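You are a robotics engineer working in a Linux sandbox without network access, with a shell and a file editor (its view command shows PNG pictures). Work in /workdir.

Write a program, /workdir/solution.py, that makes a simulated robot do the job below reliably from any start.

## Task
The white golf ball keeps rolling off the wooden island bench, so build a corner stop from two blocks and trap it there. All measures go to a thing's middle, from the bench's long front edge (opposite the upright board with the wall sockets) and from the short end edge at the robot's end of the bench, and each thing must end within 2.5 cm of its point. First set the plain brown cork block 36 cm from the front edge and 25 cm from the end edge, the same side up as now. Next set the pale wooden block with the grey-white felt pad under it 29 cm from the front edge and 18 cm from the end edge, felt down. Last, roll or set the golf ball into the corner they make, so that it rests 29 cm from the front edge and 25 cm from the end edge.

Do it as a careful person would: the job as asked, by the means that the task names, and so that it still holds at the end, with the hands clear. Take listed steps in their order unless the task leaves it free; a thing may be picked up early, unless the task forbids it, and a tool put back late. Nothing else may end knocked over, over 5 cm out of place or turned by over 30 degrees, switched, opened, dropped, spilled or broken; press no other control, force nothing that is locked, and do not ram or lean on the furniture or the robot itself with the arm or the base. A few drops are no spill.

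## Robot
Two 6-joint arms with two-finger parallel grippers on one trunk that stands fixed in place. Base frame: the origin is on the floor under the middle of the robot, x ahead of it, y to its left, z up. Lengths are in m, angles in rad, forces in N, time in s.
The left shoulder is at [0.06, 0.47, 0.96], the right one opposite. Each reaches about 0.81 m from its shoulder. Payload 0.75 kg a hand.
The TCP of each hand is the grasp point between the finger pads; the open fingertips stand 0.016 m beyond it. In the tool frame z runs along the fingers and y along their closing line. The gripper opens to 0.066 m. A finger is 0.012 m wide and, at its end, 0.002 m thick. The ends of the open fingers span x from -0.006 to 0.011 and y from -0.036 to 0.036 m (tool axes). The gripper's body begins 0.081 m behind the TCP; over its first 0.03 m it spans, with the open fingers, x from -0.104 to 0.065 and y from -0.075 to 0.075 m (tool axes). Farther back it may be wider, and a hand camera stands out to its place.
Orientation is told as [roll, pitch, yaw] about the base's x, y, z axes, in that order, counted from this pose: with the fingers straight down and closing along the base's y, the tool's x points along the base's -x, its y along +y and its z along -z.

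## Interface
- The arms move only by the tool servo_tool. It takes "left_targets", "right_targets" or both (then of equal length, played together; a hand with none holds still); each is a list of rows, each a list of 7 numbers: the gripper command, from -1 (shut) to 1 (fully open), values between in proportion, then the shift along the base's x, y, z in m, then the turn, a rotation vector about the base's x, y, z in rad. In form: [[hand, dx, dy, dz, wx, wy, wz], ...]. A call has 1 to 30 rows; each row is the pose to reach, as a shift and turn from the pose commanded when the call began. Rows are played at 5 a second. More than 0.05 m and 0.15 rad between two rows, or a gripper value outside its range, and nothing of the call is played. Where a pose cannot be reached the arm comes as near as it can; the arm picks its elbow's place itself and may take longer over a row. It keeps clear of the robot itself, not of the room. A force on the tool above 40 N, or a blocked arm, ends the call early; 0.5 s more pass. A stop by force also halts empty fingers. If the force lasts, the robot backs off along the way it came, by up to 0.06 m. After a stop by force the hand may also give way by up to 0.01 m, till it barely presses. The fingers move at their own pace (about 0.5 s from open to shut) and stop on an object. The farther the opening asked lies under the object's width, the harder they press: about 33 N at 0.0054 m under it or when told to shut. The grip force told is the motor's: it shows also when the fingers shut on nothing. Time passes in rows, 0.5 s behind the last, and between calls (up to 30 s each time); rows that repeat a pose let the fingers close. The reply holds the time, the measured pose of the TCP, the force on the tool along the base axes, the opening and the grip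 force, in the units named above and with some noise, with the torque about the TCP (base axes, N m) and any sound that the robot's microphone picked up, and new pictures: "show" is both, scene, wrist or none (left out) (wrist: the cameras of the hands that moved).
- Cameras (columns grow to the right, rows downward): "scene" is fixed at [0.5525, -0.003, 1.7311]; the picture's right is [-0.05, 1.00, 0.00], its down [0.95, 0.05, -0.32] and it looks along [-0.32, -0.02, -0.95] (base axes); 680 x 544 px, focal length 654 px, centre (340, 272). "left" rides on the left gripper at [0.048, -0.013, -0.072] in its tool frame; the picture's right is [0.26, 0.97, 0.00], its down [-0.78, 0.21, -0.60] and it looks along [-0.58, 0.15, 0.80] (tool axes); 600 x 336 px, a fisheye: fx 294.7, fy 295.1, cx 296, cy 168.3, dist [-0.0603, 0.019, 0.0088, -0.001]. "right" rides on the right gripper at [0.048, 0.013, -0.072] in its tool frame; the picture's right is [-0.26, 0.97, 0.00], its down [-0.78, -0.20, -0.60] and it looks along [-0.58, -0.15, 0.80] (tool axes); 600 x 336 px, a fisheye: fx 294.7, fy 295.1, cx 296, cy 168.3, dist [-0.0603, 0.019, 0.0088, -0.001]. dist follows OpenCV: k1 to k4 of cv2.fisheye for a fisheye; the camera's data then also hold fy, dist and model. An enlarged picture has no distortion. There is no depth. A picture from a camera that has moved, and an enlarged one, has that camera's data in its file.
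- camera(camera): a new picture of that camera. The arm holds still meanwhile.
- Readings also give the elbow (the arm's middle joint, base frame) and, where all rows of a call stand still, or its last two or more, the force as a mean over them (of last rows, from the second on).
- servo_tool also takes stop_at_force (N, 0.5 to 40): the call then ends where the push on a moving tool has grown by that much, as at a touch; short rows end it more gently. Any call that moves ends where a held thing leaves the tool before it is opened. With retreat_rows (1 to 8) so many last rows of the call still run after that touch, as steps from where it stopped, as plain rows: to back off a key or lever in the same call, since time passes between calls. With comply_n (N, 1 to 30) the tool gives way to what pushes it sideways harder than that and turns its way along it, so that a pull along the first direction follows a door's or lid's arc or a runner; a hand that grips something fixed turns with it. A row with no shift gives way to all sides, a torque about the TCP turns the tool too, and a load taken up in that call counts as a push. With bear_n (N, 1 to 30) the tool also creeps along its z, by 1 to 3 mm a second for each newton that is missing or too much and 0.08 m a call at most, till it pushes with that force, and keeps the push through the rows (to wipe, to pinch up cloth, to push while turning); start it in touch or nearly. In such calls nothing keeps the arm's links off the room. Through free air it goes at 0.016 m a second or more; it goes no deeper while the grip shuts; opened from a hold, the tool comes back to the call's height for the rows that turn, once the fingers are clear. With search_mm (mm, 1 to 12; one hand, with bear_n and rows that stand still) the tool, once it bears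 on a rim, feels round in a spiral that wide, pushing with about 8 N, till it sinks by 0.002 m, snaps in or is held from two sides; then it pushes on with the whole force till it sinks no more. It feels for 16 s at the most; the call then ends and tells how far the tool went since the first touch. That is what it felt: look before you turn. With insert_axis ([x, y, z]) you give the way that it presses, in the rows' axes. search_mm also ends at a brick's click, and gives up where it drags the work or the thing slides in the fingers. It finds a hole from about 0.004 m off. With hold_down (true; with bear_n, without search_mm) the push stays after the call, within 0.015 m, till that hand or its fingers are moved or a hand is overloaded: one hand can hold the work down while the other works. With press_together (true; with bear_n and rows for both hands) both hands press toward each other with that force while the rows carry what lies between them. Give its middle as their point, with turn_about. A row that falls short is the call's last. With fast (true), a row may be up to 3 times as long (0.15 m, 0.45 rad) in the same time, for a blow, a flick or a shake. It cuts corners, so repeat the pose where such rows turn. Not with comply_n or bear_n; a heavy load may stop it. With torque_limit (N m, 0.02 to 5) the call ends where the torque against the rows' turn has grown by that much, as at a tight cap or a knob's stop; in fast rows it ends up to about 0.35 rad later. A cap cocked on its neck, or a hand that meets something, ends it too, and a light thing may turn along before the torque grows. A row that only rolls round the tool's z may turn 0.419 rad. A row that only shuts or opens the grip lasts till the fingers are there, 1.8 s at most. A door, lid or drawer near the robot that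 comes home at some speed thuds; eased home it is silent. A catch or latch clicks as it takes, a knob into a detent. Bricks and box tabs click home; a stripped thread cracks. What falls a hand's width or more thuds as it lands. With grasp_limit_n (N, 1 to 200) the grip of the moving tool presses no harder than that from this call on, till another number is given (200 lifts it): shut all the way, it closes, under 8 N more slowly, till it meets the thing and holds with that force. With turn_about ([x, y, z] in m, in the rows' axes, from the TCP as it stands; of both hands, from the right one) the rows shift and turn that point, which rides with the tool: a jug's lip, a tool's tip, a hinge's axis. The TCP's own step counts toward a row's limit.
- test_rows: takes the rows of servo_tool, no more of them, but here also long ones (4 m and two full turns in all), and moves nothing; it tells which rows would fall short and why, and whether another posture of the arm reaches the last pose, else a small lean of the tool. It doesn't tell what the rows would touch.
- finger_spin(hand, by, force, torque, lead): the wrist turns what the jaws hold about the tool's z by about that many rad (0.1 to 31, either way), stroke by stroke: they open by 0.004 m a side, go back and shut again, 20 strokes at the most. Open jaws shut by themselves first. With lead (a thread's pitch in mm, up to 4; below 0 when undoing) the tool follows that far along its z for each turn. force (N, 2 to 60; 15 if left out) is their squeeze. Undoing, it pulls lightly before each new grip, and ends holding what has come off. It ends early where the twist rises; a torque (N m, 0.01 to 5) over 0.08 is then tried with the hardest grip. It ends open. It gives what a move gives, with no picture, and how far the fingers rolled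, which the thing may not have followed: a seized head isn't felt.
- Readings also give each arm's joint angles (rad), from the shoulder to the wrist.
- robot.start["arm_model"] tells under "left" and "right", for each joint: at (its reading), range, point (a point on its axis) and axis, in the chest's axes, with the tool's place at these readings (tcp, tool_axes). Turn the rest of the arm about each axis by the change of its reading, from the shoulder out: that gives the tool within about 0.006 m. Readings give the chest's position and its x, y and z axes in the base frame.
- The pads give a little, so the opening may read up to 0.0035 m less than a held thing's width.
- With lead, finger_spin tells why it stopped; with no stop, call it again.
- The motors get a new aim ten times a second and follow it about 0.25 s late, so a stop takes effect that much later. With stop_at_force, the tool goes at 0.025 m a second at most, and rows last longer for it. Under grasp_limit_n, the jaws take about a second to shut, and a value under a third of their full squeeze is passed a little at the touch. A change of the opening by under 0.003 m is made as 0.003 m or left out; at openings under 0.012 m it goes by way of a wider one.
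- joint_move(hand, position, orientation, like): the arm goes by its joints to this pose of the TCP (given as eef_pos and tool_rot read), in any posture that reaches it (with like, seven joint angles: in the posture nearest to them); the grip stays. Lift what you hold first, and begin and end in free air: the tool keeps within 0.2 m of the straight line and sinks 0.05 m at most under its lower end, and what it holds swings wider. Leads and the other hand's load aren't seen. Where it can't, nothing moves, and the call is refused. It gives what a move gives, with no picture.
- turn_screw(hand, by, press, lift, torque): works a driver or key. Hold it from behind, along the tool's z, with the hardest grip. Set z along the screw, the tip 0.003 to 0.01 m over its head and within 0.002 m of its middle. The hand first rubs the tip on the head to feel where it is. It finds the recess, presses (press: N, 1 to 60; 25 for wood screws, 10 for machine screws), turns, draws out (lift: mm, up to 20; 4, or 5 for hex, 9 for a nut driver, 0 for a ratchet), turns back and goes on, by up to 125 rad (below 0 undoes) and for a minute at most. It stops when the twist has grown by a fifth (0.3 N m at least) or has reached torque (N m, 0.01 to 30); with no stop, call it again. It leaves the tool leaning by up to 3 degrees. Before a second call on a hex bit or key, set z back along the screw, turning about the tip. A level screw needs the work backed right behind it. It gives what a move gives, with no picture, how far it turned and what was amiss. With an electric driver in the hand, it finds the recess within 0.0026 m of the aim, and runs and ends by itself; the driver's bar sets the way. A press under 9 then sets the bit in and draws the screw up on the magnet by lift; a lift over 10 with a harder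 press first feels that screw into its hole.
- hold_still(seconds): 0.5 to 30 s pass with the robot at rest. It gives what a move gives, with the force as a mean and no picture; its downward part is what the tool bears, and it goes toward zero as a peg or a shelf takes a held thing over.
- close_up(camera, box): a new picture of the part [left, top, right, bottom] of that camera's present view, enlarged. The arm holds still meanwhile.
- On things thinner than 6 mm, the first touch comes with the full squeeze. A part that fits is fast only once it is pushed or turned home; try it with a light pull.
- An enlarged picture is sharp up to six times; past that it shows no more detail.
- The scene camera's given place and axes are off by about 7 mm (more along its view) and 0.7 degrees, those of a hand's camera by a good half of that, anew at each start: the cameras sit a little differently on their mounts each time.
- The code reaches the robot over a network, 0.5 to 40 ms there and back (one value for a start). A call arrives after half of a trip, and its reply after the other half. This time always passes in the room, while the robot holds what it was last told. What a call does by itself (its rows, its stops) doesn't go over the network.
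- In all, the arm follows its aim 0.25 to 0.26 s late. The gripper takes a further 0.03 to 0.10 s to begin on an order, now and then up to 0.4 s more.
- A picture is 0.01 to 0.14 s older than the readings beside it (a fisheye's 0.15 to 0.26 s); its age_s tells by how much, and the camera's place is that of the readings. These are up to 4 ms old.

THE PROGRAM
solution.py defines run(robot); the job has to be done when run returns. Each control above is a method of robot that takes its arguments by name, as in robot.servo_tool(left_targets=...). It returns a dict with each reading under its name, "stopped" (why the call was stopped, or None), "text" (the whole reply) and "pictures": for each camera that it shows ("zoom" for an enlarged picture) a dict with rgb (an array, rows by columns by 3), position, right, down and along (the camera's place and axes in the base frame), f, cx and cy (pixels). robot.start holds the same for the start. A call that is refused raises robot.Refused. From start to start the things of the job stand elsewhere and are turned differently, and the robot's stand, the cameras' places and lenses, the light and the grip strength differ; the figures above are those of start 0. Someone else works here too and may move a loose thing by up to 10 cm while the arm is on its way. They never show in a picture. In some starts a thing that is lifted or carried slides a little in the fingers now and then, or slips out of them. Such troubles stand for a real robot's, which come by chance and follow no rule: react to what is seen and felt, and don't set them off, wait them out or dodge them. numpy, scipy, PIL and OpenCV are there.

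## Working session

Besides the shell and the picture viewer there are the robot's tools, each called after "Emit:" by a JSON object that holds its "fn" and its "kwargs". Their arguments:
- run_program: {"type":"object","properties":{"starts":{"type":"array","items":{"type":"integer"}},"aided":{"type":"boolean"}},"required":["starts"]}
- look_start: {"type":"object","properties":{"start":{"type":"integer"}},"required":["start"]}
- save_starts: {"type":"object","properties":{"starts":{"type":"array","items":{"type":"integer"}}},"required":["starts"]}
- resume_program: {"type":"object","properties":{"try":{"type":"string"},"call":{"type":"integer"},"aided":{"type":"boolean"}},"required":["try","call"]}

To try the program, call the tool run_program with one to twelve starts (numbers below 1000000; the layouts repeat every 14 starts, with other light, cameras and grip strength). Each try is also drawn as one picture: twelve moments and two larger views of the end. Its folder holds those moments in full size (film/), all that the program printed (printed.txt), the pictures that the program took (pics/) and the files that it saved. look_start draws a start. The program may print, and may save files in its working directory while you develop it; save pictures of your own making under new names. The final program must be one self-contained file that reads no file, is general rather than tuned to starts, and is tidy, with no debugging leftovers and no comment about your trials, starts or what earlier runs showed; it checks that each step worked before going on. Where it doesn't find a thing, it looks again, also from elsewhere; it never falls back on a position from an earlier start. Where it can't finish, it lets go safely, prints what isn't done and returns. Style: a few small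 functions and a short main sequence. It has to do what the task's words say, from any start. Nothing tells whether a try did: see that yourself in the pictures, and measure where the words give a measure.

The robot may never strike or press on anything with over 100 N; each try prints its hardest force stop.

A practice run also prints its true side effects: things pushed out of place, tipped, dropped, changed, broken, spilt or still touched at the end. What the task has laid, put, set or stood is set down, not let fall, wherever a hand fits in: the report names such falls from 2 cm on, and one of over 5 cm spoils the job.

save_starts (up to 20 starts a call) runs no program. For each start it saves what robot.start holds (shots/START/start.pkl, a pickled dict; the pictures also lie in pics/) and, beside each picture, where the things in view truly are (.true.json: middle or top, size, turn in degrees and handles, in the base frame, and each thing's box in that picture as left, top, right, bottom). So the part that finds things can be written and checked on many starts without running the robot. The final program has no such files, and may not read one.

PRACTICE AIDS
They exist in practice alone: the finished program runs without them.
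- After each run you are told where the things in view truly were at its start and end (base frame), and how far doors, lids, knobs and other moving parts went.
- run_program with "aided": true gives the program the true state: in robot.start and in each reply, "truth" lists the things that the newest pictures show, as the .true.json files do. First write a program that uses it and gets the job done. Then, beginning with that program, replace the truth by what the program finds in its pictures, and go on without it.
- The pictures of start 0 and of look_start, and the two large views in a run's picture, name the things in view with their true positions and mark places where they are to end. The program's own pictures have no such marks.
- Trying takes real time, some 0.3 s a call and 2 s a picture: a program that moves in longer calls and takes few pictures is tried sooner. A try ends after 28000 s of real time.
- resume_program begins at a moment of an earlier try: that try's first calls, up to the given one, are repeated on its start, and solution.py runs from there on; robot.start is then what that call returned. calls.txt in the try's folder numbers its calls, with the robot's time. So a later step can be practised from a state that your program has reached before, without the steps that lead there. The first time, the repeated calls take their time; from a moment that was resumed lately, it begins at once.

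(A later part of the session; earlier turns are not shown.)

```bash
cd /workdir && ls && cat main.py
```

```text
E.npy
build.sh
bv.py
crop.py
dev.py
exp.py
exp2.py
final.sh
looks.pkl
main.py
main_v1.py
main_v2.py
main_v3.py
main_v4.py
main_v5.py
mkset.py
mont.py
pics
replay.py
runs
score.py
set.pkl
shots
show.py
solution.py
start0
sv.py
t1.py
t10.py
t11.py
t12.py
t13.py
t14.py
t15.py
t16.py
t17.py
t18.py
t19.py
t2.py
t20.py
t21.py
t22.py
t3.py
t4.py
t5.py
t6.py
t7.py
t8.py
t9.py
tab.py
trace.py
vis.py
vision.py
wrapper.py
"""Build a corner stop from the cork block and the felt block and set the golf ball in it.

The scene camera measures the bench's corner and the three things. A hand's camera guides
each grasp. Every move is measured again afterwards and repeated until the thing is in place.

A spot is [x, y, yaw, lift] of a thing; a pose is [x, y, z, roll, pitch, yaw] of the point
between a hand's fingertips.
"""
from dataclasses import dataclass, field, replace
from itertools import product

import cv2
import numpy as np
from scipy.ndimage import gaussian_filter1d, map_coordinates, maximum_filter1d
from scipy.optimize import least_squares
from scipy.spatial.transform import Rotation

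BENCH_Z = 0.88          # height of the bench top
SLAB = 0.04             # its thickness
EASE = 0.003            # its rounded edges show this far inside their places
CLUTTER = 0.065         # height assumed for the other things on it

SHOULDER = {"left": np.array([0.06, 0.47, 0.96]), "right": np.array([0.06, -0.47, 0.96])}
PARK = {"left": np.array([0.04, 0.22, 1.08, 0, 0, -1.57]), "right": np.array([0.04, -0.22, 1.08, 0, 0, 1.57])}
LOOKOUT = {"left": np.array([0.22, 0.06, 1.12, 0, 0, 0]), "right": np.array([0.22, -0.06, 1.12, 0, 0, 0])}
HANDOVER = np.array([0.35, 0])          # where both arms reach well
REACH = 0.595           # shoulder to wrist, with the elbow still a little bent
MAX_LEAN = np.radians(35)
WRIST = 0.205           # wrist to the point between the fingertips
PINCH = np.array([0.003, 0, 0.005])     # that point from the TCP, in tool axes
OPEN = 0.066

TOLERANCE = 0.015       # of the 0.025 allowed, the rest is left for the error of measuring
ROUNDS = 24             # of measuring and moving, at the most
PATIENCE = 7            # rounds in a row that may come to nothing
HOVER = 0.10            # from where the hand first looks at a thing
LIFT = 0.03             # things are carried low, round what stands in the way
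HIGH_LIFT = 0.085       # and over it only where there is no way round


@dataclass(frozen=True)
class Thing:
    name: str
    size: tuple         # of its body, a box with rounded edges
    rounding: float
    foot: float         # height of the pad under the body
    pinch: float        # height at which it is gripped
    colour: tuple       # least and greatest (warmth, lightness) of its top against the bench
    tints: tuple        # weights of warmth and lightness that make its outline stand out
    goal: tuple         # from the end edge, from the front edge, yaw against the front edge
    play: tuple         # aimed this far beside the goal, to leave the fingers room in the corner
    bleach: float = 0.0     # warmth that it loses in glare
    shine: float = 0.0      # further weight of lightness where the outline runs along its top


CORK = Thing("cork block", size=(0.075, 0.045, 0.035), rounding=0.006, foot=0.0, pinch=0.024,
             colour=((0.0, -1.5), (1, -0.02)), tints=((1, 0), (1, -0.3)),
             goal=(0.25, 0.36, 0.0), play=(0.0, 0.003, 0.0))
FELT = Thing("felt block", size=(0.068, 0.040, 0.031), rounding=0.007, foot=0.007, pinch=0.028,
             colour=((-0.15, -0.06), (1, 1.5)), tints=((1, 0.3),), bleach=0.3, shine=0.5,
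             goal=(0.18, 0.29, np.pi / 2), play=(-0.004, 0.0, 0.0))
BALL = Thing("golf ball", size=(0.0427, 0.0427, 0.0427), rounding=0.02135, foot=0.0, pinch=0.0215,
             colour=((-1.5, -0.2), (-0.1, 1.5)), tints=((-1, 0.2),),
             goal=(0.25, 0.29, 0.0), play=(0.002, -0.003, 0.0))
THINGS = (CORK, FELT, BALL)


class Retry(Exception):
    """A step did not work; the bench has to be looked at anew."""


def heading(angle):
    return np.stack([np.cos(angle), np.sin(angle)], -1)


def wrap(angle, period=2 * np.pi):
    return (angle + period / 2) % period - period / 2


def distance(a, b):
    return np.linalg.norm(a[:2] - b[:2])


def tool_axes(pose):
    return Rotation.from_euler("xyz", pose[..., 3:]).as_matrix() * [-1, 1, -1]


# ---------------------------------------------------------------- seeing

def project(cam, points):
    q = (points - cam["position"]) @ np.array([cam["right"], cam["down"], cam["along"]]).T
    r = np.maximum(np.hypot(q[..., 0], q[..., 1]), 1e-9)
    angle = np.minimum(np.arctan2(r, q[..., 2]), 1.5)
    fisheye = cam.get("model") == "fisheye"
    spread = angle * np.polyval([*cam["dist"][::-1], 1.0], angle ** 2) if fisheye else np.tan(angle)
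    return q[..., :2] * (spread / r)[..., None] * [cam["f"], cam.get("fy", cam["f"])] + [cam["cx"], cam["cy"]]


def mesh(low, high, cell):
    return np.moveaxis(np.mgrid[low[0]:high[0]:cell, low[1]:high[1]:cell], 0, -1)


def level(points, height=0.0):
    """Points of the bench's plane as points in space, at a height over it."""
    return np.insert(points, 2, BENCH_Z + height, axis=-1)


class View:
    """A picture laid out on a plane, as warmth and lightness against the bench's wood.

    The plane is the bench's, or else it goes through a given point and faces the camera.
    """

    def __init__(self, cam, corner=None, facing=None):
        self.cam, self.eye = cam, np.array(cam["position"], float)
        if facing is None:
            self.origin, self.axes, self.cell = np.array([0, 0, BENCH_Z]), np.eye(3), 0.0015
            self.grid = mesh((0.12, -0.5), (0.8, 0.45), self.cell)
        else:
            turn, _ = Rotation.align_vectors([[0, 0, 1]], [self.eye - facing])
            self.origin, self.axes, self.cell = facing, turn.as_matrix(), 0.001
            self.grid = mesh((-0.12, -0.12), (0.12, 0.12), self.cell)
        top = self.grid if corner is None else corner[:2] + mesh((0, 0), (0.45, 0.45), 0.003)
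        warm, light, _ = self.colours(level(top))
        lit = light > np.nanpercentile(light, 75) - 0.4
        wood = lit & (warm > np.percentile(warm[lit], 75) - 0.1)
        self.warm, self.light, self.glare = self.colours(self.origin + self.grid @ self.axes[:2])
        self.warm -= np.median(warm[wood])
        self.light -= np.median(light[wood])

    def colours(self, points):
        """Warmth, lightness and glare at these points. Glare is where overexposure has bleached the warmth."""
        rgb = cv2.GaussianBlur(self.cam["rgb"].astype(np.float32), (0, 0), 0.7)
        white = np.maximum(rgb.max((0, 1)), 215)
        pixels = project(self.cam, points).astype(np.float32)
        rgb = cv2.remap(rgb, pixels, None, cv2.INTER_LINEAR, borderValue=(np.nan,) * 3)
        green, blue = np.log(rgb[..., 1] + 8), np.log(rgb[..., 2] + 8)
        glare = np.interp(rgb[..., 1] / white[1], (0.91, 0.97), (0, 1))
        glare *= np.interp(rgb[..., 2] / white[2], (0.745, 0.98), (0, 1))
        return green - blue, green, glare

    def at(self, image, points):
        cells = (points - self.grid[0, 0]) / self.cell
        return map_coordinates(image, np.moveaxis(cells, -1, 0), order=1, cval=np.nan)

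    def step(self, image, points, outward):
        """How much the image falls off across these points."""
        return np.nan_to_num(self.at(image, points - outward) - self.at(image, points + outward))

    def is_lit(self, points):
        """False on the fingers and other dark things, whose edges must not pass for an outline."""
        return self.at(self.light, points) > -0.75

    def images(self, thing):
        return self.warm + thing.bleach * self.glare, self.light

    def contrast(self, thing, points, outward):
        """How much more like this thing the inside of these points looks than their outside."""
        warmer, lighter = (self.step(image, points, outward) for image in self.images(thing))
        on_top = ((points - self.flatten(self.eye - [0, 0, 1])) * outward).sum(-1) > 0
        return np.max([a * warmer + (b + thing.shine * on_top) * lighter for a, b in thing.tints], 0)

    def looks_like(self, thing, places):
        """Whether the thing's top, were it at these places, would show in its own colour."""
        patches = self.flatten(level(places, thing.foot + thing.size[2]))[:, None] + 0.004 * SPHERE[::10, :2]
        colours = np.stack([self.at(image, patches).mean(1) for image in self.images(thing)], -1)
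        return ((colours > thing.colour[0]) & (colours < thing.colour[1])).all(1)

    def flatten(self, points):
        """Where points in space appear in the plane."""
        eye, rays = self.axes @ (self.eye - self.origin), (points - self.eye) @ self.axes.T
        return eye[:2] - rays[..., :2] * eye[2] / np.minimum(rays[..., 2:], -0.005)


def find_bench(view):
    """[x, y, yaw] of the corner between the bench's front edge and its end edge, or None."""
    wooden = ((view.warm > -0.1) & (view.light > -0.5)).astype(np.float32)

    def votes(outward):
        wood = lambda d: np.nan_to_num(view.at(wooden, view.grid + d * outward))
        cooler, darker = (view.step(image, view.grid, 0.003 * outward) for image in (view.warm, view.light))
        return np.tanh(np.maximum(cooler / 0.15, darker / 0.5)) * wood(-0.012), np.maximum(wood(0.02), wood(0.05))

    def lengths(weights, normal):
        index = np.rint((view.grid @ normal).ravel() * 1000 + 1500).astype(int)
        return gaussian_filter1d(np.bincount(index, weights.ravel(), 3000), 1.2) * view.cell ** 2 * 1000

    (front, past_front), (end, past_end) = votes(np.array([0, -1])), votes(np.array([-1, 0]))
    front -= past_front
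    yaw = max(np.arange(-0.25, 0.25, 0.003),
              key=lambda a: lengths(front, heading(a + np.pi / 2)).max() + lengths(end, heading(a)).max())
    along, across = axes = heading(np.array([yaw, yaw + np.pi / 2]))
    front = lengths(front, across)
    inward = view.grid @ across - (front.argmax() - 1500) / 1000
    whole = lengths(end * (inward > 0), along)
    # Frame and shelf show past the end edge, but not next to the corner.
    best = np.argmax(lengths((end - past_end) * (np.abs(inward - 0.04) < 0.035), along) + 0.1 * whole)
    if front.max() < 0.03 or whole[best] < 0.15:
        return None
    corner = (np.array([best, front.argmax()]) - 1500) / 1000
    # Seen from outside, the outline is the slab's lower edge.
    corner += np.maximum(corner - axes @ view.eye[:2], 0) * SLAB / (view.eye[2] - BENCH_Z)
    return np.r_[(corner - EASE) @ axes, yaw]


LEVELS = np.linspace(-1, 1, 160)
SPHERE = np.c_[heading(2.4 * np.arange(160)) * np.sqrt(1 - LEVELS ** 2)[:, None], LEVELS]
CUBE = np.array(list(product((-1, 1), repeat=3)))


def silhouette(view, thing, x, y, yaw, lift=0.0, roll=0.0, pitch=0.0):
    """The polygon that a thing covers in a view."""
    body = (CUBE * (np.array(thing.size) / 2 - thing.rounding))[:, None] + SPHERE * thing.rounding
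    points = Rotation.from_euler("xyz", [roll, pitch, yaw]).apply(body.reshape(-1, 3))
    points += [x, y, BENCH_Z + lift + thing.foot + thing.size[2] / 2]
    flat = view.flatten(points)
    return flat[cv2.convexHull(flat.astype(np.float32), returnPoints=False)[:, 0]]


def normals_of(sides):
    return sides[..., ::-1] * [1, -1] / np.linalg.norm(sides, axis=-1, keepdims=True)


def rim(polygon, count):
    """Evenly spaced points on a polygon and its outward normals there."""
    ring = np.vstack([polygon, polygon[:1]])
    run = np.r_[0, np.cumsum(np.linalg.norm(np.diff(ring, axis=0), axis=1))]
    spaced = np.linspace(0, run[-1], count, endpoint=False)
    at = lambda d: np.stack([np.interp((spaced + d) % run[-1], run, axis) for axis in ring.T], -1)
    return at(0), normals_of(at(0.001) - at(-0.001))


def outside(polygon, points):
    normals = normals_of(np.roll(polygon, -1, 0) - polygon)
    return (points @ normals.T - (normals * polygon).sum(1)).max(1)


def search(view, thing, low, high, yaws):
    """The few spots between two corners, with one of these yaws, at which the thing's outline shows best."""
    shifts = np.array(list(product(np.arange(-0.014, 0.015, 0.004), repeat=2)))
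    found = []
    for tile in map(np.array, product(*(np.arange(a + 0.016, b + 0.015, 0.032) for a, b in zip(low, high)))):
        places = (tile + shifts)[view.looks_like(thing, tile + shifts)]
        moved = view.flatten(level(places, thing.pinch)) - view.flatten(level(tile, thing.pinch))
        for yaw in yaws[:1 if thing is BALL else None] if len(places) else ():
            points, normals = rim(silhouette(view, thing, *tile, yaw), 32)
            points = points + moved[:, None]
            steps = view.contrast(thing, points, 0.005 * normals) * view.is_lit(points + 0.005 * normals)
            scores = np.clip(steps / 0.12, -1, 1).mean(1)
            found.append((scores.max(), np.r_[places[scores.argmax()], yaw, 0]))
    best = []
    for score, spot in sorted(found, key=lambda entry: -entry[0]):
        if score > 0.3 and all(distance(spot, other) > 0.015 for other in best):
            best.append(spot)
    return best[:3]


def fit_outline(view, thing, start):
    """The spot near `start` that fits the thing's outline, and the share of the outline that shows there."""
    fit = start = np.r_[start, 0, 0]
    for reach in (0.010, 0.007, 0.005, 0.003):
        points, normals = rim(silhouette(view, thing, *fit), 90)
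        along = np.arange(-reach, reach, 0.00025)
        rays = points[:, None] + along[:, None] * normals[:, None]
        steps = view.contrast(thing, rays, 1.5 * view.cell * normals[:, None])
        steps = np.minimum(steps, 0.12) * (steps == maximum_filter1d(steps, 17))
        edge = rays[np.arange(len(rays)), (steps * (2 - np.abs(along) / reach)).argmax(1)]
        clear = (steps.max(1) > 0.04) & view.is_lit(edge + 0.004 * normals)
        if clear.mean() < 0.3:
            return fit[:4], 0
        misfit = lambda p: np.r_[np.arcsinh(outside(silhouette(view, thing, *p), edge[clear]) / view.cell),
                                 (p - start) / [0.01, 0.01, 0.1, 0.004, 0.025, 0.025]]
        fit = least_squares(misfit, fit, x_scale=[0.01, 0.01, 0.2, 0.01, 0.2, 0.2], max_nfev=10).x
    return fit[:4], np.mean(clear & (np.abs(outside(silhouette(view, thing, *fit), edge)) < 0.002))


def find(view, thing, low, high, yaws):
    """The best fit of the thing between two corners, and the share of its outline that shows."""
    def best_of(starts):
        fits = [fit_outline(view, thing, start) for start in starts]
        fits = [(spot, share) for spot, share in fits if view.looks_like(thing, spot[None, :2])[0]]
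        return max(fits, key=lambda fit: fit[1], default=(None, 0))

    spot, share = best_of(search(view, thing, low, high, yaws))
    if spot is None or thing is BALL:
        return spot, share
    # The edge between a block's top and its end can pass for its outline.
< truncated lines 343-580 >
...spot(*place) for place in product(np.arange(0.07, 0.2, 0.03), np.arange(0.07, 0.45, 0.03), yaws)]
    goals = [bench.target(other) for other in THINGS if other is not thing]
    spots = [spot for spot in spots if min(distance(spot, goal) for goal in goals) > 0.095
             and bench.gaps(thing_points(thing, spot), thing).min() > 0.025]
    return sorted(spots, key=lambda spot: distance(spot, HANDOVER) + 0.3 * distance(spot, bench.spots[thing]))


def moves_to_goal(bench, arms, thing, margin):
    """The moves straight to a thing's goal, or else to a spot from where it can be taken on to it."""
    start, goal = bench.spots[thing], bench.target(thing)
    if any(gap_to(other, bench.spots[other], thing_points(thing, goal)).min() < 0.008 for other in bench.loose(thing)):
        return []
    between = lambda here, there: list(moves(bench, arms, thing, here, there, margin))
    return between(start, goal) or [replace(first, cost=first.cost + 2 * second.cost)
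                                    for spot in free_spots(bench, thing)[:40]
                                    for first, second in product(between(start, spot), between(spot, goal))]


def plan_move(bench, arms, thing):
    """The next move for a thing. It may be one that takes another thing out of its way."""
    if thing not in bench.spots:
        raise Retry(f"the {thing.name} is not in sight")
    nearness = lambda spot: min(distance(spot, bench.spots[thing]), distance(spot, bench.target(thing)))
    loose = sorted(bench.loose(thing), key=lambda other: nearness(bench.spots[other]))
    cleared = replace(bench, spots={other: spot for other, spot in bench.spots.items() if other not in loose})
    for margin in (0.002, -0.005):
        choices = moves_to_goal(bench, arms, thing, margin)
        for other in loose if not choices and moves_to_goal(cleared, arms, thing, margin) else ():
            aside = [spot for spot in free_spots(bench, other) if nearness(spot) > 0.13][:20]
            choices = choices or [move for spot in aside
                                  for move in moves(bench, arms, other, bench.spots[other], spot, margin)]
        if choices:
            return best_move(bench, arms, choices)
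    raise Retry(f"no hand can bring the {thing.name} to its place")


# ---------------------------------------------------------------- moving

class Arm:
    def __init__(self, robot, side):
        self.robot, self.side, self.reply = robot, side, robot.start
        self.opening = OPEN
        self.aim = self.pose(near=PARK[side])   # the pose last commanded, which the soft arm trails
        self.mount = (0, np.zeros(3))           # the best result of find_mount so far
        self.offset = np.zeros(4)               # a spot as this arm finds it, less the same spot in the scene camera
        self.failures = []                      # the poses of grips that came to nothing

    def failures_like(self, pose):
        return sum((np.abs(pose - failure) < [0.03, 0.03, 1, 1, 0.13, 0.3]).all() for failure in self.failures)

    def read(self, name):
        return np.array(self.reply[f"{self.side}_{name}"], float)

    def pose(self, near=None):
        """The measured pose, with its yaw counted on from that of the aim or of a pose near by."""
        yaw = (self.aim if near is None else near)[5]
        pose = np.r_[self.read("eef_pos"), self.read("tool_rot")]
        pose[:3] += tool_axes(pose) @ PINCH
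        pose[5] = yaw + wrap(pose[5] - yaw)
        return pose

    def row(self, pose):
        old, new = tool_axes(self.aim), tool_axes(pose)
        shift = pose[:3] - self.aim[:3] - (new - old) @ PINCH
        turn = Rotation.from_matrix(new @ old.T).as_rotvec()
        return [float(value) for value in (2 * self.opening / OPEN - 1, *shift, *turn)]

    def play(self, pose, pace=0.035, rest=2, show="none"):
        """Command a straight move to a pose; returns why it was stopped, if it was."""
        change = pose - self.aim
        count = 1 + int(max(np.linalg.norm(change[:3]), np.abs(change[3:]).sum() * 0.3) / pace)
        poses = list(np.linspace(self.aim, pose, count + 1)[1:]) + [pose] * rest
        for batch in (poses[first:first + 30] for first in range(0, len(poses), 30)):
            rows = {f"{self.side}_targets": [self.row(step) for step in batch]}
            try:
                self.reply = self.robot.servo_tool(**rows, show=show)
            except self.robot.Refused as refusal:
                return f"refused: {refusal}"
            self.aim = self.pose() if self.reply["stopped"] else batch[-1]
            if self.reply["stopped"]:
                return self.reply["stopped"]
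        return None

    def go(self, pose, pace=0.035, rest=2, show="none"):
        """Move at `pace` metres a row. Joint friction can pass for a force, so such a stop gets one slow retry."""
        stopped = self.play(pose, pace, rest, show)
        if stopped and "force" in stopped:
            stopped = self.play(pose, 0.008, rest, show)
        if stopped:
            raise Retry(f"the {self.side} arm stopped: {stopped}")

    def settle(self, pose, within, pace=0.02):
        """Bring the measured pose, not only the commanded one, to this pose."""
        for gain in [1] + [0.8] * 7:
            error = pose - self.pose()
            if np.abs(error * [1, 1, 0.6, 0.1, 0.1, 0.1]).max() < within:
                return
            self.go(self.aim + error * [gain, gain, 1, gain, gain, gain], pace=pace, rest=3)
            if self.pose()[2] - self.aim[2] > 0.02 or distance(self.pose(), self.aim) > 0.03:
                raise Retry(f"the {self.side} hand is held up")

    def set_opening(self, *openings):
        for self.opening in np.minimum(openings, OPEN):
            self.play(self.aim)

    def release(self, opening):
        """Ease the grip first, so that the thing stays put, then open to at least this width."""
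        width = self.read("gripper_width")
        self.set_opening(width + 0.0035, max(opening, width + 0.008))

    def holds(self, thing):
        return self.opening == 0 and -0.008 < self.read("gripper_width") - thing.size[1] < 0.006

    def picture(self):
        """A picture of the hand's camera, with the camera's place corrected by the fingertips in it."""
        self.go(self.aim, rest=0, show="wrist")
        cam, pose = self.reply["pictures"][self.side], self.pose()
        if self.opening == OPEN:
            self.mount = max(self.mount, find_mount(cam, pose), key=lambda mount: mount[0])
            LOG("mount", self.mount)
        return dict(cam, position=cam["position"] + tool_axes(pose) @ self.mount[1])

    def look(self, corner, thing, near, reach=0.0):
        """The thing's spot as this hand sees it: close to `near`, or anywhere within `reach` of that."""
        view = View(self.picture(), corner, level(near[:2], 0.02))
        LOG("look", thing.name, near, float(reach))
        if reach:
            spot, share = find(view, thing, near[:2] - reach, near[:2] + reach, np.add(near[2], [0, -0.15, 0.15]))
        else:
            spot, share = fit_outline(view, thing, near)
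        LOG("fit", thing.name, spot, float(share))
        if share < 0.5:
            raise Retry(f"the {thing.name} is not where it was")
        return spot

    def park(self):
        """Open the hand, lift it off the bench and take it out of the scene camera's view."""
        if distance(self.aim, PARK[self.side]) < 0.001:
            return
        if self.opening == 0 or self.read("grasp_force") > 3:
            self.release(self.read("gripper_width") + 0.012)
        if self.aim[2] < BENCH_Z + 0.1:
            clear = raised(self.pose(), LIFT + 0.01)
            self.go(clear, pace=0.012, rest=0)
            self.go(backed(clear, HOVER), pace=0.02, rest=0)
        self.opening = OPEN
        self.go(PARK[self.side] + [0, 0, max(self.aim[2] - PARK[self.side][2], 0), 0, 0, 0], rest=0)


def scene_view(robot):
    return View(robot.camera(camera="scene")["pictures"]["scene"])


def views(robot, arms):
    """Views to search in turn, each with its camera's offset and the share of an outline that has to show."""
    for _ in range(2):
        yield scene_view(robot), 0, 0.6
    for arm in (arms["right"], arms["left"]):
        arm.go(LOOKOUT[arm.side])
        view = View(arm.picture())
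        arm.park()
        yield view, arm.offset, 0.7
    yield scene_view(robot), 0, 0.45


def survey(robot, arms, corner):
    """Park the hands and measure the things on the bench, and its corner if that isn't known yet."""
    for arm in arms.values():
        arm.park()
    bench = None
    for view, offset, least in views(robot, arms):
        corner = find_bench(view) if corner is None else corner
        if corner is None:
            continue
        bench = bench or Bench(view, corner)
        for thing in THINGS:
            if thing not in bench.spots and (spot := bench.find(view, thing, least)) is not None:
                bench.spots[thing] = (spot - offset) * [1, 1, 1, 0]
        if len(bench.spots) == len(THINGS):
            break
    if bench is None:
        raise Retry("the bench's corner is not in sight")
    bench.map_clutter()
    LOG("bench", bench.corner, {t.name: (bench.measures(s), s) for t, s in bench.spots.items()})
    return bench


def confirm(robot, bench, things, within=0.012):
    """Give up the step if the scene camera shows one of these things away from its spot."""
    view = scene_view(robot)
    for thing in things:
        spot = bench.find(view, thing, least=0.8)
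        if spot is not None and distance(spot, bench.spots[thing]) > within:
            raise Retry(f"the {thing.name} has moved")


def take(bench, arm, thing, grip):
    """Close in on a thing, looking again on the way, and grip it. Returns how far off the grip sits (tool axes)."""
    expected = bench.spots[thing] + arm.offset
    hover = backed(grip.pose(thing, expected), HOVER)
    arm.go(raised(hover, 0.02), rest=0)
    arm.settle(hover, within=0.006)
    spot = arm.look(bench.corner, thing, expected, reach=0.048)
    if distance(spot, expected) > 0.02:
        arm.park()
        confirm(arm.robot, bench, [thing])
        arm.offset[:2] = (spot - bench.spots[thing])[:2]
        raise Retry(f"the {arm.side} hand finds the {thing.name} away from where the scene camera shows it")
    for standoff in (HOVER, 0.06, 0.03):
        if thing is not BALL:
            grip = grip.facing(wrap(spot[2] - grip.yaw, np.pi))
        arm.settle(backed(grip.pose(thing, spot), standoff), within=0.002 + 0.03 * standoff)
        spot = arm.look(bench.corner, thing, spot)
        if standoff < HOVER and arm.opening != grip.opening:
            arm.set_opening(grip.opening)
    confirm(arm.robot, bench, [other for other in bench.spots if other is not thing])
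    arm.settle(grip.pose(thing, spot), within=0.003)
    arm.offset = spot - bench.spots[thing]
    arm.offset[2] = 0 if thing is BALL else wrap(arm.offset[2], np.pi)
    LOG("offset", arm.offset)
    arm.set_opening(hull_size(thing)[1] + 0.004, 0)
    LOG("grip", (arm.pose() - grip.pose(thing, spot)) * 1000, arm.read("gripper_width") * 1.0, arm.read("grasp_force") * 1.0)
    if not arm.holds(thing):
        raise Retry(f"the fingers did not close on the {thing.name}")
    return (arm.pose() - grip.pose(thing, spot))[:3] @ tool_axes(arm.pose()) * [1, 0, 1]


def carry(bench, arm, thing, grip, end):
    start = raised(arm.pose(), end[2] - arm.pose()[2])
    for pose in plan_route(bench, arm, thing, grip.ahead, start, end)[0]:
        arm.go(pose, pace=0.012)
        if not arm.holds(thing):
            raise Retry(f"the {thing.name} slipped out")


def lower(arm, thing, pose):
    """Lower the held thing until the bench bears it: the tool stays behind its command and sinks no more."""
    arm.go(arm.aim + (pose - arm.pose()) * [1, 1, 0, 1, 1, 1], pace=0.008)
    stalls = 0
    for _ in range(40):
        before = arm.pose()
        aloft = stalls == 0 or before[2] - arm.aim[2] < -0.008
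        arm.go(raised(arm.aim, -0.004) + (pose - before) * [0.5, 0.5, 0, 0, 0, 0] * aloft)
        if not arm.holds(thing):
            raise Retry(f"the {thing.name} slipped out")
        now = arm.pose()[2]
        stalls = stalls + 1 if before[2] - now < 0.0015 else 0
        LOG("down", (arm.pose() - pose) * 1000, (arm.aim - pose)[2] * 1000, arm.read("contact_force"))
        if stalls >= 2 and now - arm.aim[2] > 0.006 + np.clip(now - pose[2], 0, 0.012):
            break
    if now - pose[2] > 0.03:    # more than it can have slid in the fingers
        raise Retry(f"something lies under the {thing.name}")
    arm.go(raised(arm.aim, 0.008))


def make_move(bench, arm, move):
    """Take a thing, carry it and set it down; if it can't be set down there, put it back."""
    thing = move.thing
    arm.failures.append(move.take.pose(thing, bench.spots[thing]))
    slack = take(bench, arm, thing, move.take)
    start = arm.pose()
    end = move.leave.facing(arm.offset[2]).pose(thing, move.target + arm.offset)
    end[:3] += tool_axes(end) @ slack
    try:
        carry(bench, arm, thing, move.leave, end)
        lower(arm, thing, end)
    except Retry:
        if arm.holds(thing):
            carry(bench, arm, thing, move.take, start)
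            lower(arm, thing, start)
        raise
    arm.release(move.leave.opening)
    arm.failures.pop()


def in_place(bench, thing, moved):
    """Whether a thing is at its goal. A block just set down is held to a closer limit, for the sake of what follows."""
    if thing not in bench.spots:
        return False
    spot, target = bench.spots[thing], bench.target(thing)
    fussy = thing is not BALL and moved[-1:] == [thing] and moved.count(thing) < 3
    if fussy and (distance(spot, target) > 0.010 or abs(wrap(spot[2] - target[2], np.pi)) > 0.2):
        return False
    return bench.miss(thing) < TOLERANCE


def run(robot):
    arms = {side: Arm(robot, side) for side in SHOULDER}
    corner, todo = None, THINGS
    moved = []      # for each round, the thing that it moved, or None
    for rounds_left in reversed(range(ROUNDS)):
        try:
            bench = survey(robot, arms, corner)
            corner = bench.corner
            todo = [thing for thing in THINGS if not in_place(bench, thing, moved)]
            if not todo:
                robot.hold_still(seconds=2)
                confirm(robot, bench, THINGS, within=0.003)
                break
            if rounds_left < 2 or moved[-PATIENCE:] == [None] * PATIENCE:
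                break
            move = plan_move(bench, arms, todo[0])
            LOG("move", move.thing.name, move.target, move.take, move.leave)
            make_move(bench, arms[move.take.side], move)
            moved.append(move.thing)
        except (Retry, robot.Refused, ValueError) as reason:
            print("Looking again:", reason)
            moved.append(None)
    print("Not done: " + ", ".join(thing.name for thing in todo) if todo else "Done.")
```

```bash
cd /workdir && sed -n 275,520p main.py
```

```text
def find(view, thing, low, high, yaws):
    """The best fit of the thing between two corners, and the share of its outline that shows."""
    def best_of(starts):
        fits = [fit_outline(view, thing, start) for start in starts]
        fits = [(spot, share) for spot, share in fits if view.looks_like(thing, spot[None, :2])[0]]
        return max(fits, key=lambda fit: fit[1], default=(None, 0))

    spot, share = best_of(search(view, thing, low, high, yaws))
    if spot is None or thing is BALL:
        return spot, share
    # The edge between a block's top and its end can pass for its outline.
    shifted = best_of(np.r_[spot[:2] + shift * heading(spot[2]), spot[2], 0] for shift in (-0.018, 0.018))
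    return shifted if shifted[1] > share + 0.05 else (spot, share)


def find_mount(cam, pose):
    """How well the open fingers' tips show, and the shift of the hand's camera that they tell (tool axes)."""
    image = np.log(cv2.GaussianBlur(cam["rgb"][..., 0].astype(np.float32), (0, 0), 1) + 8)
    at = lambda pixels: map_coordinates(image, [pixels[..., 1], pixels[..., 0]], order=1, mode="nearest")
    tip = np.array([[0.0142, 0.0466, -0.013], [0.008, 0.033, 0.017], [-0.002, 0.033, 0.017], [-0.0068, 0.033, -0.013]])
    shift = np.zeros(3)
    for size, gap in ((0.002, 5), (0.0005, 2)):
        shifts, score = shift + size * np.array(list(product(range(-7, 8), repeat=3))), 0
        for side in (1, -1):
            pixels = project(cam, pose[:3] + (tip * [1, side, 1] - PINCH - shifts[:, None]) @ tool_axes(pose).T)
            sides = np.diff(pixels, axis=1)[:, :, None]
            points = pixels[:, :-1, None] + sides * np.linspace(0.1, 0.9, 8)[:, None]
            outward = -side * gap * normals_of(sides)
            score = score + np.clip(at(points + outward) - at(points - outward), -1.2, 1.2).mean((1, 2))
        shift = shifts[score.argmax()]
    return score.max(), shift


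@dataclass
class Bench:
    """The bench as last measured: its corner, the spots of the three things, and what else stands on it."""
    view: View
    corner: np.ndarray
    spots: dict = field(default_factory=dict)
    free: np.ndarray = None     # over the view, the distance to the nearest clutter

    @property
    def axes(self):
        return heading(self.corner[2] + np.array([0, np.pi / 2]))

    def spot(self, from_end, from_front, yaw):
        return np.r_[self.corner[:2] + [from_end, from_front] @ self.axes, self.corner[2] + yaw, 0]

    def measures(self, points):
        """Distances from the end edge and from the front edge."""
        return (points[..., :2] - self.corner[:2]) @ self.axes.T

    def find(self, view, thing, least):
        low, high = self.corner[:2] - 0.01, self.corner[:2] + [0.45, 0.62]
        spot, share = find(view, thing, low, high, np.arange(0, np.pi, np.pi / 15))
        LOG("fit", thing.name, spot, float(share))
        return np.r_[view.flatten(level(spot[:2], spot[3])), spot[2], 0] if share >= least else None

    def map_clutter(self):
        view = self.view
        taken = ((view.warm < -0.15) | (view.light < -0.8)) & (self.measures(view.grid).min(-1) > 0.01)
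        for thing, spot in self.spots.items():
            taken[taken] = outside(silhouette(view, thing, *spot), view.grid[taken]) > 0.008
        taken = cv2.morphologyEx(taken.astype(np.uint8), cv2.MORPH_OPEN, np.ones((4, 4)))
        self.free = cv2.distanceTransform(1 - taken, cv2.DIST_L2, 5) * view.cell

    def gaps(self, points, but):
        """The distances of points from everything on the bench but one thing."""
        beside = np.nan_to_num(self.view.at(self.free, points[..., :2]), nan=1)
        gaps = [np.maximum(beside, points[..., 2] - BENCH_Z - CLUTTER)]
        gaps += [gap_to(thing, spot, points) for thing, spot in self.spots.items() if thing is not but]
        return np.min(gaps, 0)

    def target(self, thing):
        return self.spot(*np.add(thing.goal, thing.play))

    def miss(self, thing):
        return distance(self.spots[thing], self.spot(*thing.goal))

    def loose(self, but):
        """The other things that aren't at their goals yet."""
        return [thing for thing in self.spots if thing is not but and self.miss(thing) > TOLERANCE]


# ---------------------------------------------------------------- planning

@dataclass(frozen=True)
class Grip:
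    side: str
    yaw: float          # the way the hand faces
    lean: float         # of the fingers towards that way, for reach
    ahead: float        # of the thing's middle
    opening: float = OPEN

    def pose(self, thing, spot):
        return np.r_[level(spot[:2] + self.ahead * heading(self.yaw), spot[3] + thing.pinch), 0, -self.lean, self.yaw]

    def facing(self, turn):
        return replace(self, yaw=self.yaw + turn)


@dataclass(frozen=True)
class Move:
    thing: Thing
    target: np.ndarray
    take: Grip
    leave: Grip
    cost: float


def hull_size(thing):
    return np.array([thing.size[0] + thing.foot / 3, thing.size[1] + thing.foot * 0.7, thing.size[2] + thing.foot])


def gap_to(thing, spot, points):
    half = hull_size(thing) / 2
    local = (points - [*spot[:2], BENCH_Z + half[2]]) @ Rotation.from_euler("z", spot[2]).as_matrix()
    beyond = np.abs(local) - half + thing.rounding
    return np.linalg.norm(np.maximum(beyond, 0), axis=-1) + np.minimum(beyond.max(-1), 0) - thing.rounding


def thing_points(thing, spots):
    """Points round the lower part of a thing, at each of several spots."""
    ring = heading(np.linspace(0, 2 * np.pi, 24, endpoint=False))
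    if thing is not BALL:
        ring = ring / np.abs(ring).max(1, keepdims=True)
    ring = ring * hull_size(thing)[:2] / 2
    layers = ((0, 0), (0.7 if thing is BALL else 1, 0.006), (1, 0.02))
    body = np.vstack([np.c_[ring * scale, np.full(24, z)] for scale, z in layers])
    spots = np.atleast_2d(spots)
    turned = body @ Rotation.from_euler("z", -spots[:, 2:3]).as_matrix()
    return turned + np.c_[spots[:, :2], BENCH_Z + spots[:, 3]][:, None]


def hand_points(poses, opening):
    """Points on the fingers, the hand's camera and the gripper's body, at each of several poses."""
    fingers = [(x * (0.006 + 0.19 * up), side * (opening / 2 + out * (0.003 + 0.45 * up)), 0.011 - up)
               for up, x, side, out in product(np.arange(0, 0.08, 0.008), (-1, 0, 1), (-1, 1), (0, 1))]
    camera = list(product((0.036, 0.054), (-0.022, 0, 0.022), (-0.071,)))
    body = list(product(np.linspace(-0.107, 0.062, 6), np.linspace(-0.075, 0.075, 7), (-0.086,)))
    poses = np.atleast_2d(poses)
    return poses[:, None, :3] + np.array(fingers + camera + body) @ tool_axes(poses).transpose(0, 2, 1)


def raised(pose, height):
    return pose + [0, 0, height, 0, 0, 0]


def backed(pose, standoff):
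    """The pose drawn back along the fingers, and a little to the camera's side so that the thing stays in view."""
    return pose + np.r_[tool_axes(pose) @ [0.3 * standoff, 0, -standoff], 0, 0, 0]


def stretch(side, poses):
    poses = np.array(poses)
    return np.linalg.norm(poses[:, :3] - WRIST * tool_axes(poses)[..., 2] - SHOULDER[side], axis=1)


def outward(side, place):
    return np.arctan2(*(place[:2] - SHOULDER[side][:2])[::-1])


def grips(bench, arm, thing, spot, margin, taking):
    """All the ways in which this arm can take or leave a thing at a spot, with their costs."""
    facing = outward(arm.side, spot)
    turns = np.linspace(-1.5, 1.5, 19) if thing is BALL else wrap(spot[2] - facing + np.array([0, np.pi]))
    widest, narrowest = (OPEN, thing.size[1] + 0.012) if taking else (thing.size[1] + 0.014, thing.size[1] + 0.007)
    aheads = [0] if thing is BALL else [0, -0.012, 0.012]
    standoffs = [0, 0.015, 0.03, 0.05] if taking else [0]
    costs = {}
    for turn, lean, ahead in product(turns, np.linspace(0, MAX_LEAN, 8), aheads):
        grip = Grip(arm.side, facing + turn, lean, ahead)
        pose = grip.pose(thing, spot + arm.offset)
        far = stretch(arm.side, [raised(pose, LIFT), backed(pose, HOVER)]).max()
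        if abs(turn) > 2.0 or far > REACH:
            continue
        way_in = [backed(grip.pose(thing, spot), standoff) for standoff in standoffs]
        room = bench.gaps(hand_points(way_in, widest), thing).min()
        opening = np.clip(widest + 2 * (room - 0.010), narrowest, widest)
        if bench.gaps(hand_points(way_in, opening), thing).min() > margin:
            costs[replace(grip, opening=opening)] = (
                0.6 * lean + 0.1 * turn ** 2 + 15 * abs(ahead) + 25 * max(far - 0.57, 0)
                + 120 * max(0.016 - room, 0) + 0.4 * taking * arm.failures_like(way_in[0]))
    return costs


def plan_route(bench, arm, thing, ahead, start, end):
    """The poses by which a held thing goes between two resting poses, low and clear of the rest, and their cost."""
    def path(vias):
        corners = [start, *vias, end]
        return np.vstack([np.linspace(a, b, 10) for a, b in zip(corners, corners[1:])])

    def room(poses):
        poses = poses - np.r_[arm.offset[[0, 1, 3]], 0, 0, arm.offset[2]]
        spots = np.c_[poses[:, :2] - ahead * heading(poses[:, 5]), poses[:, 5], poses[:, 2] - BENCH_Z - thing.pinch]
        points = np.hstack([thing_points(thing, spots), hand_points(poses, thing.size[1])])
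        return bench.gaps(points + [0, 0, LIFT / 2], thing).min(1)

    def cost(vias):
        poses = path(vias)
        steps = np.linalg.norm(np.diff(poses, axis=0) * [1, 1, 1, 0.1, 0.1, 0.1], axis=1)
        trouble = (2000 * np.maximum(0.022 - room(poses), 0) ** 2
                   + 1500 * np.maximum(stretch(arm.side, raised(poses, LIFT)) - 0.58, 0) ** 2
                   + 20 * np.maximum(0.06 - bench.measures(poses).min(1), 0))
        return steps @ (1 + 10 * (trouble[1:] + trouble[:-1])) + 0.3 * trouble.max()

    straight = np.linspace(start, end, 4)[1:3]
    guesses = [straight]
    if thing is BALL:
        guesses.append(np.c_[straight[:, :4], [[-MAX_LEAN, outward(arm.side, end)]] * 2])
    detours = list(product(np.arange(-0.15, 0.151, 0.05), repeat=2))
    vias = min((guess + [x, y, 0, 0, 0, 0] for guess in guesses for x, y in detours), key=cost)
    nudges = np.diag([0.01, 0.01, 0, 0, 0.04 * (thing is BALL), 0.1] * 2).reshape(-1, 2, 6)
    for size, nudge in product((3, 3, 2, 1, 1, 1), nudges[nudges.any((1, 2))]):
        tries = [vias + sign * size * nudge for sign in (1, -1)]
        tries = [guess for guess in tries if not nudge[:, 4].any() or np.abs(guess[:, 4]).max() <= MAX_LEAN]
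        vias = min([vias] + tries, key=cost)
    LOG("route", room(path(vias)).min(), stretch(arm.side, raised(path(vias), LIFT)).max(), cost(vias), vias[:, [0, 1, 4, 5]].ravel())
    if room(path(vias)).min() < min(0, room(np.array([start, end])).min() - 0.003):
        return raised(np.array([start, end]), HIGH_LIFT), cost(vias) + 5
    return raised(np.array([start, *vias, end]), LIFT), cost(vias)


def moves(bench, arms, thing, start, target, margin):
    """Each arm's cheapest move of a thing from one spot to another. A block has to keep its lean in the hand."""
    for arm in arms.values():
        takes = grips(bench, arm, thing, start, margin, taking=True)
        leaves = grips(bench, arm, thing, target, margin, taking=False) if takes else {}
        ways = [Move(thing, target, take, leave, takes[take] + leaves[leave] + 0.1 * abs(leave.yaw - take.yaw))
                for take, leave in product(takes, leaves)
                if thing is BALL or (take.lean, take.ahead) == (leave.lean, leave.ahead)]
        yield from sorted(ways, key=lambda move: move.cost)[:1]


def best_move(bench, arms, choices):
    """Of the cheapest few moves, the one that costs least with its route."""
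    def total(move):
        arm, thing = arms[move.take.side], move.thing
        start = move.take.pose(thing, bench.spots[thing] + arm.offset)
        end = move.leave.pose(thing, move.target + arm.offset)
        return move.cost + plan_route(bench, arm, thing, move.take.ahead, start, end)[1]

    return min(sorted(choices, key=lambda move: move.cost)[:4], key=total)
```

```bash
cd /workdir && cat wrapper.py build.sh final.sh exp2.py score.py bv.py vis.py; ls runs; ls runs/019* | head -30; ls shots | wc -l
```

```text
import pickle as _p, time as _t
_REC = []
def _f(v):
    if isinstance(v, np.ndarray): return np.array2string(v, precision=4 if np.abs(v).max() < 7 else 1, suppress_small=True)
    if isinstance(v, dict): return "{" + ", ".join(f"{k}: {_f(x)}" for k, x in v.items()) + "}"
    if isinstance(v, tuple): return "(" + " ".join(_f(x) for x in v) + ")"
    if isinstance(v, Grip): return f"<{v.side} yaw {np.degrees(v.yaw):.0f} lean {np.degrees(v.lean):.0f} ahead {v.ahead} open {v.opening:.3f}>"
    if isinstance(v, float): return f"{v:.3f}"
    return str(v)
def LOG(*a): _REC.append(("log", " ".join(_f(x) for x in a)))
class _Spy:
    def __init__(s, robot): s._r = robot; s.start = robot.start; s.Refused = robot.Refused; _REC.append(("start", {}, robot.start))
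    def __getattr__(s, n):
        def call(**kw):
            r = getattr(s._r, n)(**kw); _REC.append((n, kw, r)); return r
        return call
_run = run
def run(robot):
    t0 = _t.process_time()
    try: _run(_Spy(robot))
    finally:
        LOG("cpu", _t.process_time() - t0)
        _p.dump(_REC, open("log.pkl", "wb"))
cat main.py wrapper.py > solution.py && python3 -c "import solution"
grep -v '^\s*LOG(' main.py > solution.py && python3 -c "import solution" && ! grep -n LOG solution.py; awk 'length>120{print FNR": "length}' solution.py; wc -l solution.py

_main = run
def _lookouts(robot, arms, corner):
    for view, offset, least in list(views(robot, arms))[2:4]:
        b = Bench(view, corner)
        LOG("lookout", {t.name: b.find(view, t, least) for t in THINGS})
_survey = survey
_seen = {"n": 0}
def survey(robot, arms, corner):
    bench = _survey(robot, arms, corner)
    if corner is None or (len(bench.spots) == 3 and all(bench.miss(t) < TOLERANCE for t in THINGS)):
        _lookouts(robot, arms, bench.corner)
    return bench
"""score.py RUN... : summary per run from log.pkl (aided: true tracks)"""
import pickle,sys,numpy as np,glob,re
SH={'waxing cork':'C','felt block':'F','golf ball':'B'}
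for d in sorted(sum((glob.glob(a) for a in sys.argv[1:]),[])):
    L=pickle.load(open(d+'/log.pkl','rb')); n=0; last={}; cur=None; out=[]; held=False; tr={}
    for e in L:
        if e[0]=='log':
            t=e[1]
            if t.startswith('move'):
                cur=t.split()[1][0].upper().replace('G','B'); g=re.findall(r'<(\w)\w+ yaw (\S+) lean (\S+) ahead (\S+)',t)
                out.append(f"\n  {n} {cur} {g[0][0]} {g[0][1]}/{g[0][2]}>{g[1][1]}/{g[1][2]}"); held=False
            if t.startswith('grip'): held=True; v=re.findall(r'-?\d+\.\d*',t); out.append('grip(%.0f,%.0f,%.0f) w%s'%(*map(float,v[:3]),v[6]))
            if t.startswith('offset'): v=re.findall(r'-?\d+\.\d*(?:e-\d+)?',t); out.append('off(%.0f,%.0f,%.0f)'%tuple(1e3*float(v[i]) for i in(0,1,3)))
            if t.startswith('bench'):
                v=re.findall(r'(\w+) \w+: \(\[\s*(\S+)\s+(\S+?)\s*\]',t); G={'cork':(.25,.36),'felt':(.18,.29),'golf':(.25,.29)}
                m={k:(1e3*(float(a)-G[k][0]),1e3*(float(b)-G[k][1])) for k,a,b in v}
                out.append('| '+' '.join('%s(%.0f,%.0f)'%(k[0],*x) for k,x in m.items() if np.hypot(*x)<45)+('' if len(m)==3 else ' MISSING'))
            if t.startswith('fit'):
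                sh=float(t.split()[-1])
                if sh<0.65 and lastlook: out.append(f'[{n} share {sh:.2f}]')
            lastlook=t.startswith('look')
            continue
        if e[0]!='start': n+=1
        r=e[2]
        if r.get('stopped'): out.append(f"[{n} STOP {r['stopped'][:50]}]")
        for l in r['text'].split('\n'):
            if 'sound' in l: out.append(f'[{n} {l[:50]}]')
        for th in r.get('truth') or []:
            k=SH.get(th['name'],th['name']); c=np.array(th['centre']) if 'centre' in th else None
            if c is None or k not in 'CFB': continue
            if k in last and np.linalg.norm(c-last[k])>0.0025:
                if k!=cur or not held: out.append('[%d %s moved %.0f,%.0f,%.0f]'%(n,k,*(c-last[k])*1e3))
                last[k]=c
            last.setdefault(k,c)
    print(d,n,'calls',' '.join(out))
import sys,pickle,numpy as np,cv2, main as M
M.LOG=lambda *a:None
L=[e for e in pickle.load(open(sys.argv[1]+'/log.pkl','rb')) if e[0]=='camera']; cam=L[0][2]['pictures']['scene']; v=M.View(cam); c=M.find_bench(v); print(c,v.eye,cam['along'],cam['f'])
rgb=cv2.remap(cam['rgb'],M.project(cam,M.level(v.grid)).astype(np.float32),None,cv2.INTER_LINEAR)[...,::-1].copy()
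g=lambda i,k: cv2.cvtColor(np.clip(128+np.nan_to_num(i)*k,0,255).astype(np.uint8),cv2.COLOR_GRAY2BGR)
c=np.array([.25,-.278,0]) if c is None else c; b=M.Bench(v,c); P=((np.array([b.spot(*m,0)[:2] for m in((.5,0),(0,0),(0,.66))])-v.grid[0,0])/v.cell)[:,::-1].astype(np.int32)
w=g(v.warm,400); cv2.polylines(w,[P],False,(0,0,255))
raw=cv2.resize(cam['rgb'][...,::-1],(rgb.shape[0]*680//544,rgb.shape[0]))
cv2.imwrite('pics/m.png',np.hstack([raw,rgb[:,100:],w[:,100:]]))
import pickle,numpy as np,main as M,glob
rows={}
def add(tag,cam,ch,things):
    o=np.array([ch[0]-.15,ch[1]-.543]); ins=lambda P,m=6:((p:=M.project(cam,M.level(P)))>m).all(-1)&(p<[680-m,544-m]).all(-1)
    t=np.arange(0,.5,.005); f=ins(o+np.c_[t,0*t-.01]); t2=np.arange(0,.62,.005); e=ins(o+np.c_[0*t2-.01,t2])
    goals=ins(o+np.array([[.25+.04,.36+.03],[.25+.04,.29-.03],[.18,.25]]),12).all()
    rows[tag]=(f.sum()*.005,e.sum()*.005,bool(ins(o)),bool(goals),bool(ins(np.array(things)[:,:2],25).all()))
import json,os
for d in glob.glob('shots/*'):
    from dev import load
    s,T=load(int(d[6:])); A={}; [A.update(T[k]) for k in T]
    if 'pack charger' in A: add(int(d[6:]),s['pictures']['scene'],A['pack charger']['centre'],[A[k]['centre'] for k in('waxing cork','felt block','golf ball') if k in A])
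for d in glob.glob('runs/0[12]*'):
    s=pickle.load(open(d+'/log.pkl','rb'))[0][2]; A={t['name']:t for t in s['truth']}
    add(int(d.split('start')[1]),s['pictures']['scene'],A['pack charger']['centre'],[A[k]['centre'] for k in('waxing cork','felt block','golf ball') if k in A])
print(len(rows))
for k,r in sorted(rows.items(),key=lambda kr:kr[1][0]):
    if r[0]<.14 or r[1]<.3 or not all(r[2:]): print(k,'front %.2f end %.2f'%r[:2],*r[2:])
print()
out=[]
def marg(tag,cam,ch):
    o=np.array([ch[0]-.15,ch[1]-.543]); r=[]
    for th in M.THINGS:
        P=M.thing_points(th,np.r_[o+th.goal[:2],th.goal[2],0])[0][48:]; P[:,2]+=.012
        p=M.project(cam,P); r.append(np.minimum(p,[680,544]-p).min())
    out.append((min(r),tag,np.round(r)))
for d in glob.glob('shots/*'):
    s,T=load(int(d[6:])); A={}; [A.update(T[k]) for k in T]
    if 'pack charger' in A: marg(int(d[6:]),s['pictures']['scene'],A['pack charger']['centre'])
for d in glob.glob('runs/0[12]*'):
    s=pickle.load(open(d+'/log.pkl','rb'))[0][2]; A={t['name']:t for t in s['truth']}; marg(int(d.split('start')[1]),s['pictures']['scene'],A['pack charger']['centre'])
for r in sorted({r[1]:r for r in out}.values(),key=lambda r:r[0])[:14]: print(r[1],r[2])
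002_start1
003_start0
003_start1
003_start7
006_start2
006_start25
006_start4
007_start2
008_start2
009_start0
009_start1
009_start3
009_start4
010_start14
010_start5
010_start6
010_start7
010_start8
010_start9
011_start10
011_start11
011_start12
011_start13
011_start21
011_start53
012_start16
012_start27
012_start28
012_start46
012_start50
012_start57
013_start100
013_start101
013_start102
013_start103
013_start104
013_start50
014_start105
014_start106
014_start107
015_start108
015_start109
015_start110
015_start111
015_start112
015_start113
015_start114
015_start115
015_start116
015_start117
015_start118
015_start119
019_start117
019_start201
019_start209
019_start244
019_start246
019_start256
020_start300
020_start301
020_start302
020_start303
020_start304
020_start305
020_start306
020_start307
020_start308
020_start309
020_start310
020_start311
runs/019_start117:
calls.txt
film
film.png
log.pkl
pics
printed.txt
solution.py

runs/019_start201:
calls.txt
film
film.png
log.pkl
pics
printed.txt
solution.py

runs/019_start209:
calls.txt
film
film.png
log.pkl
pics
printed.txt
solution.py

runs/019_start244:
calls.txt
film
120
```

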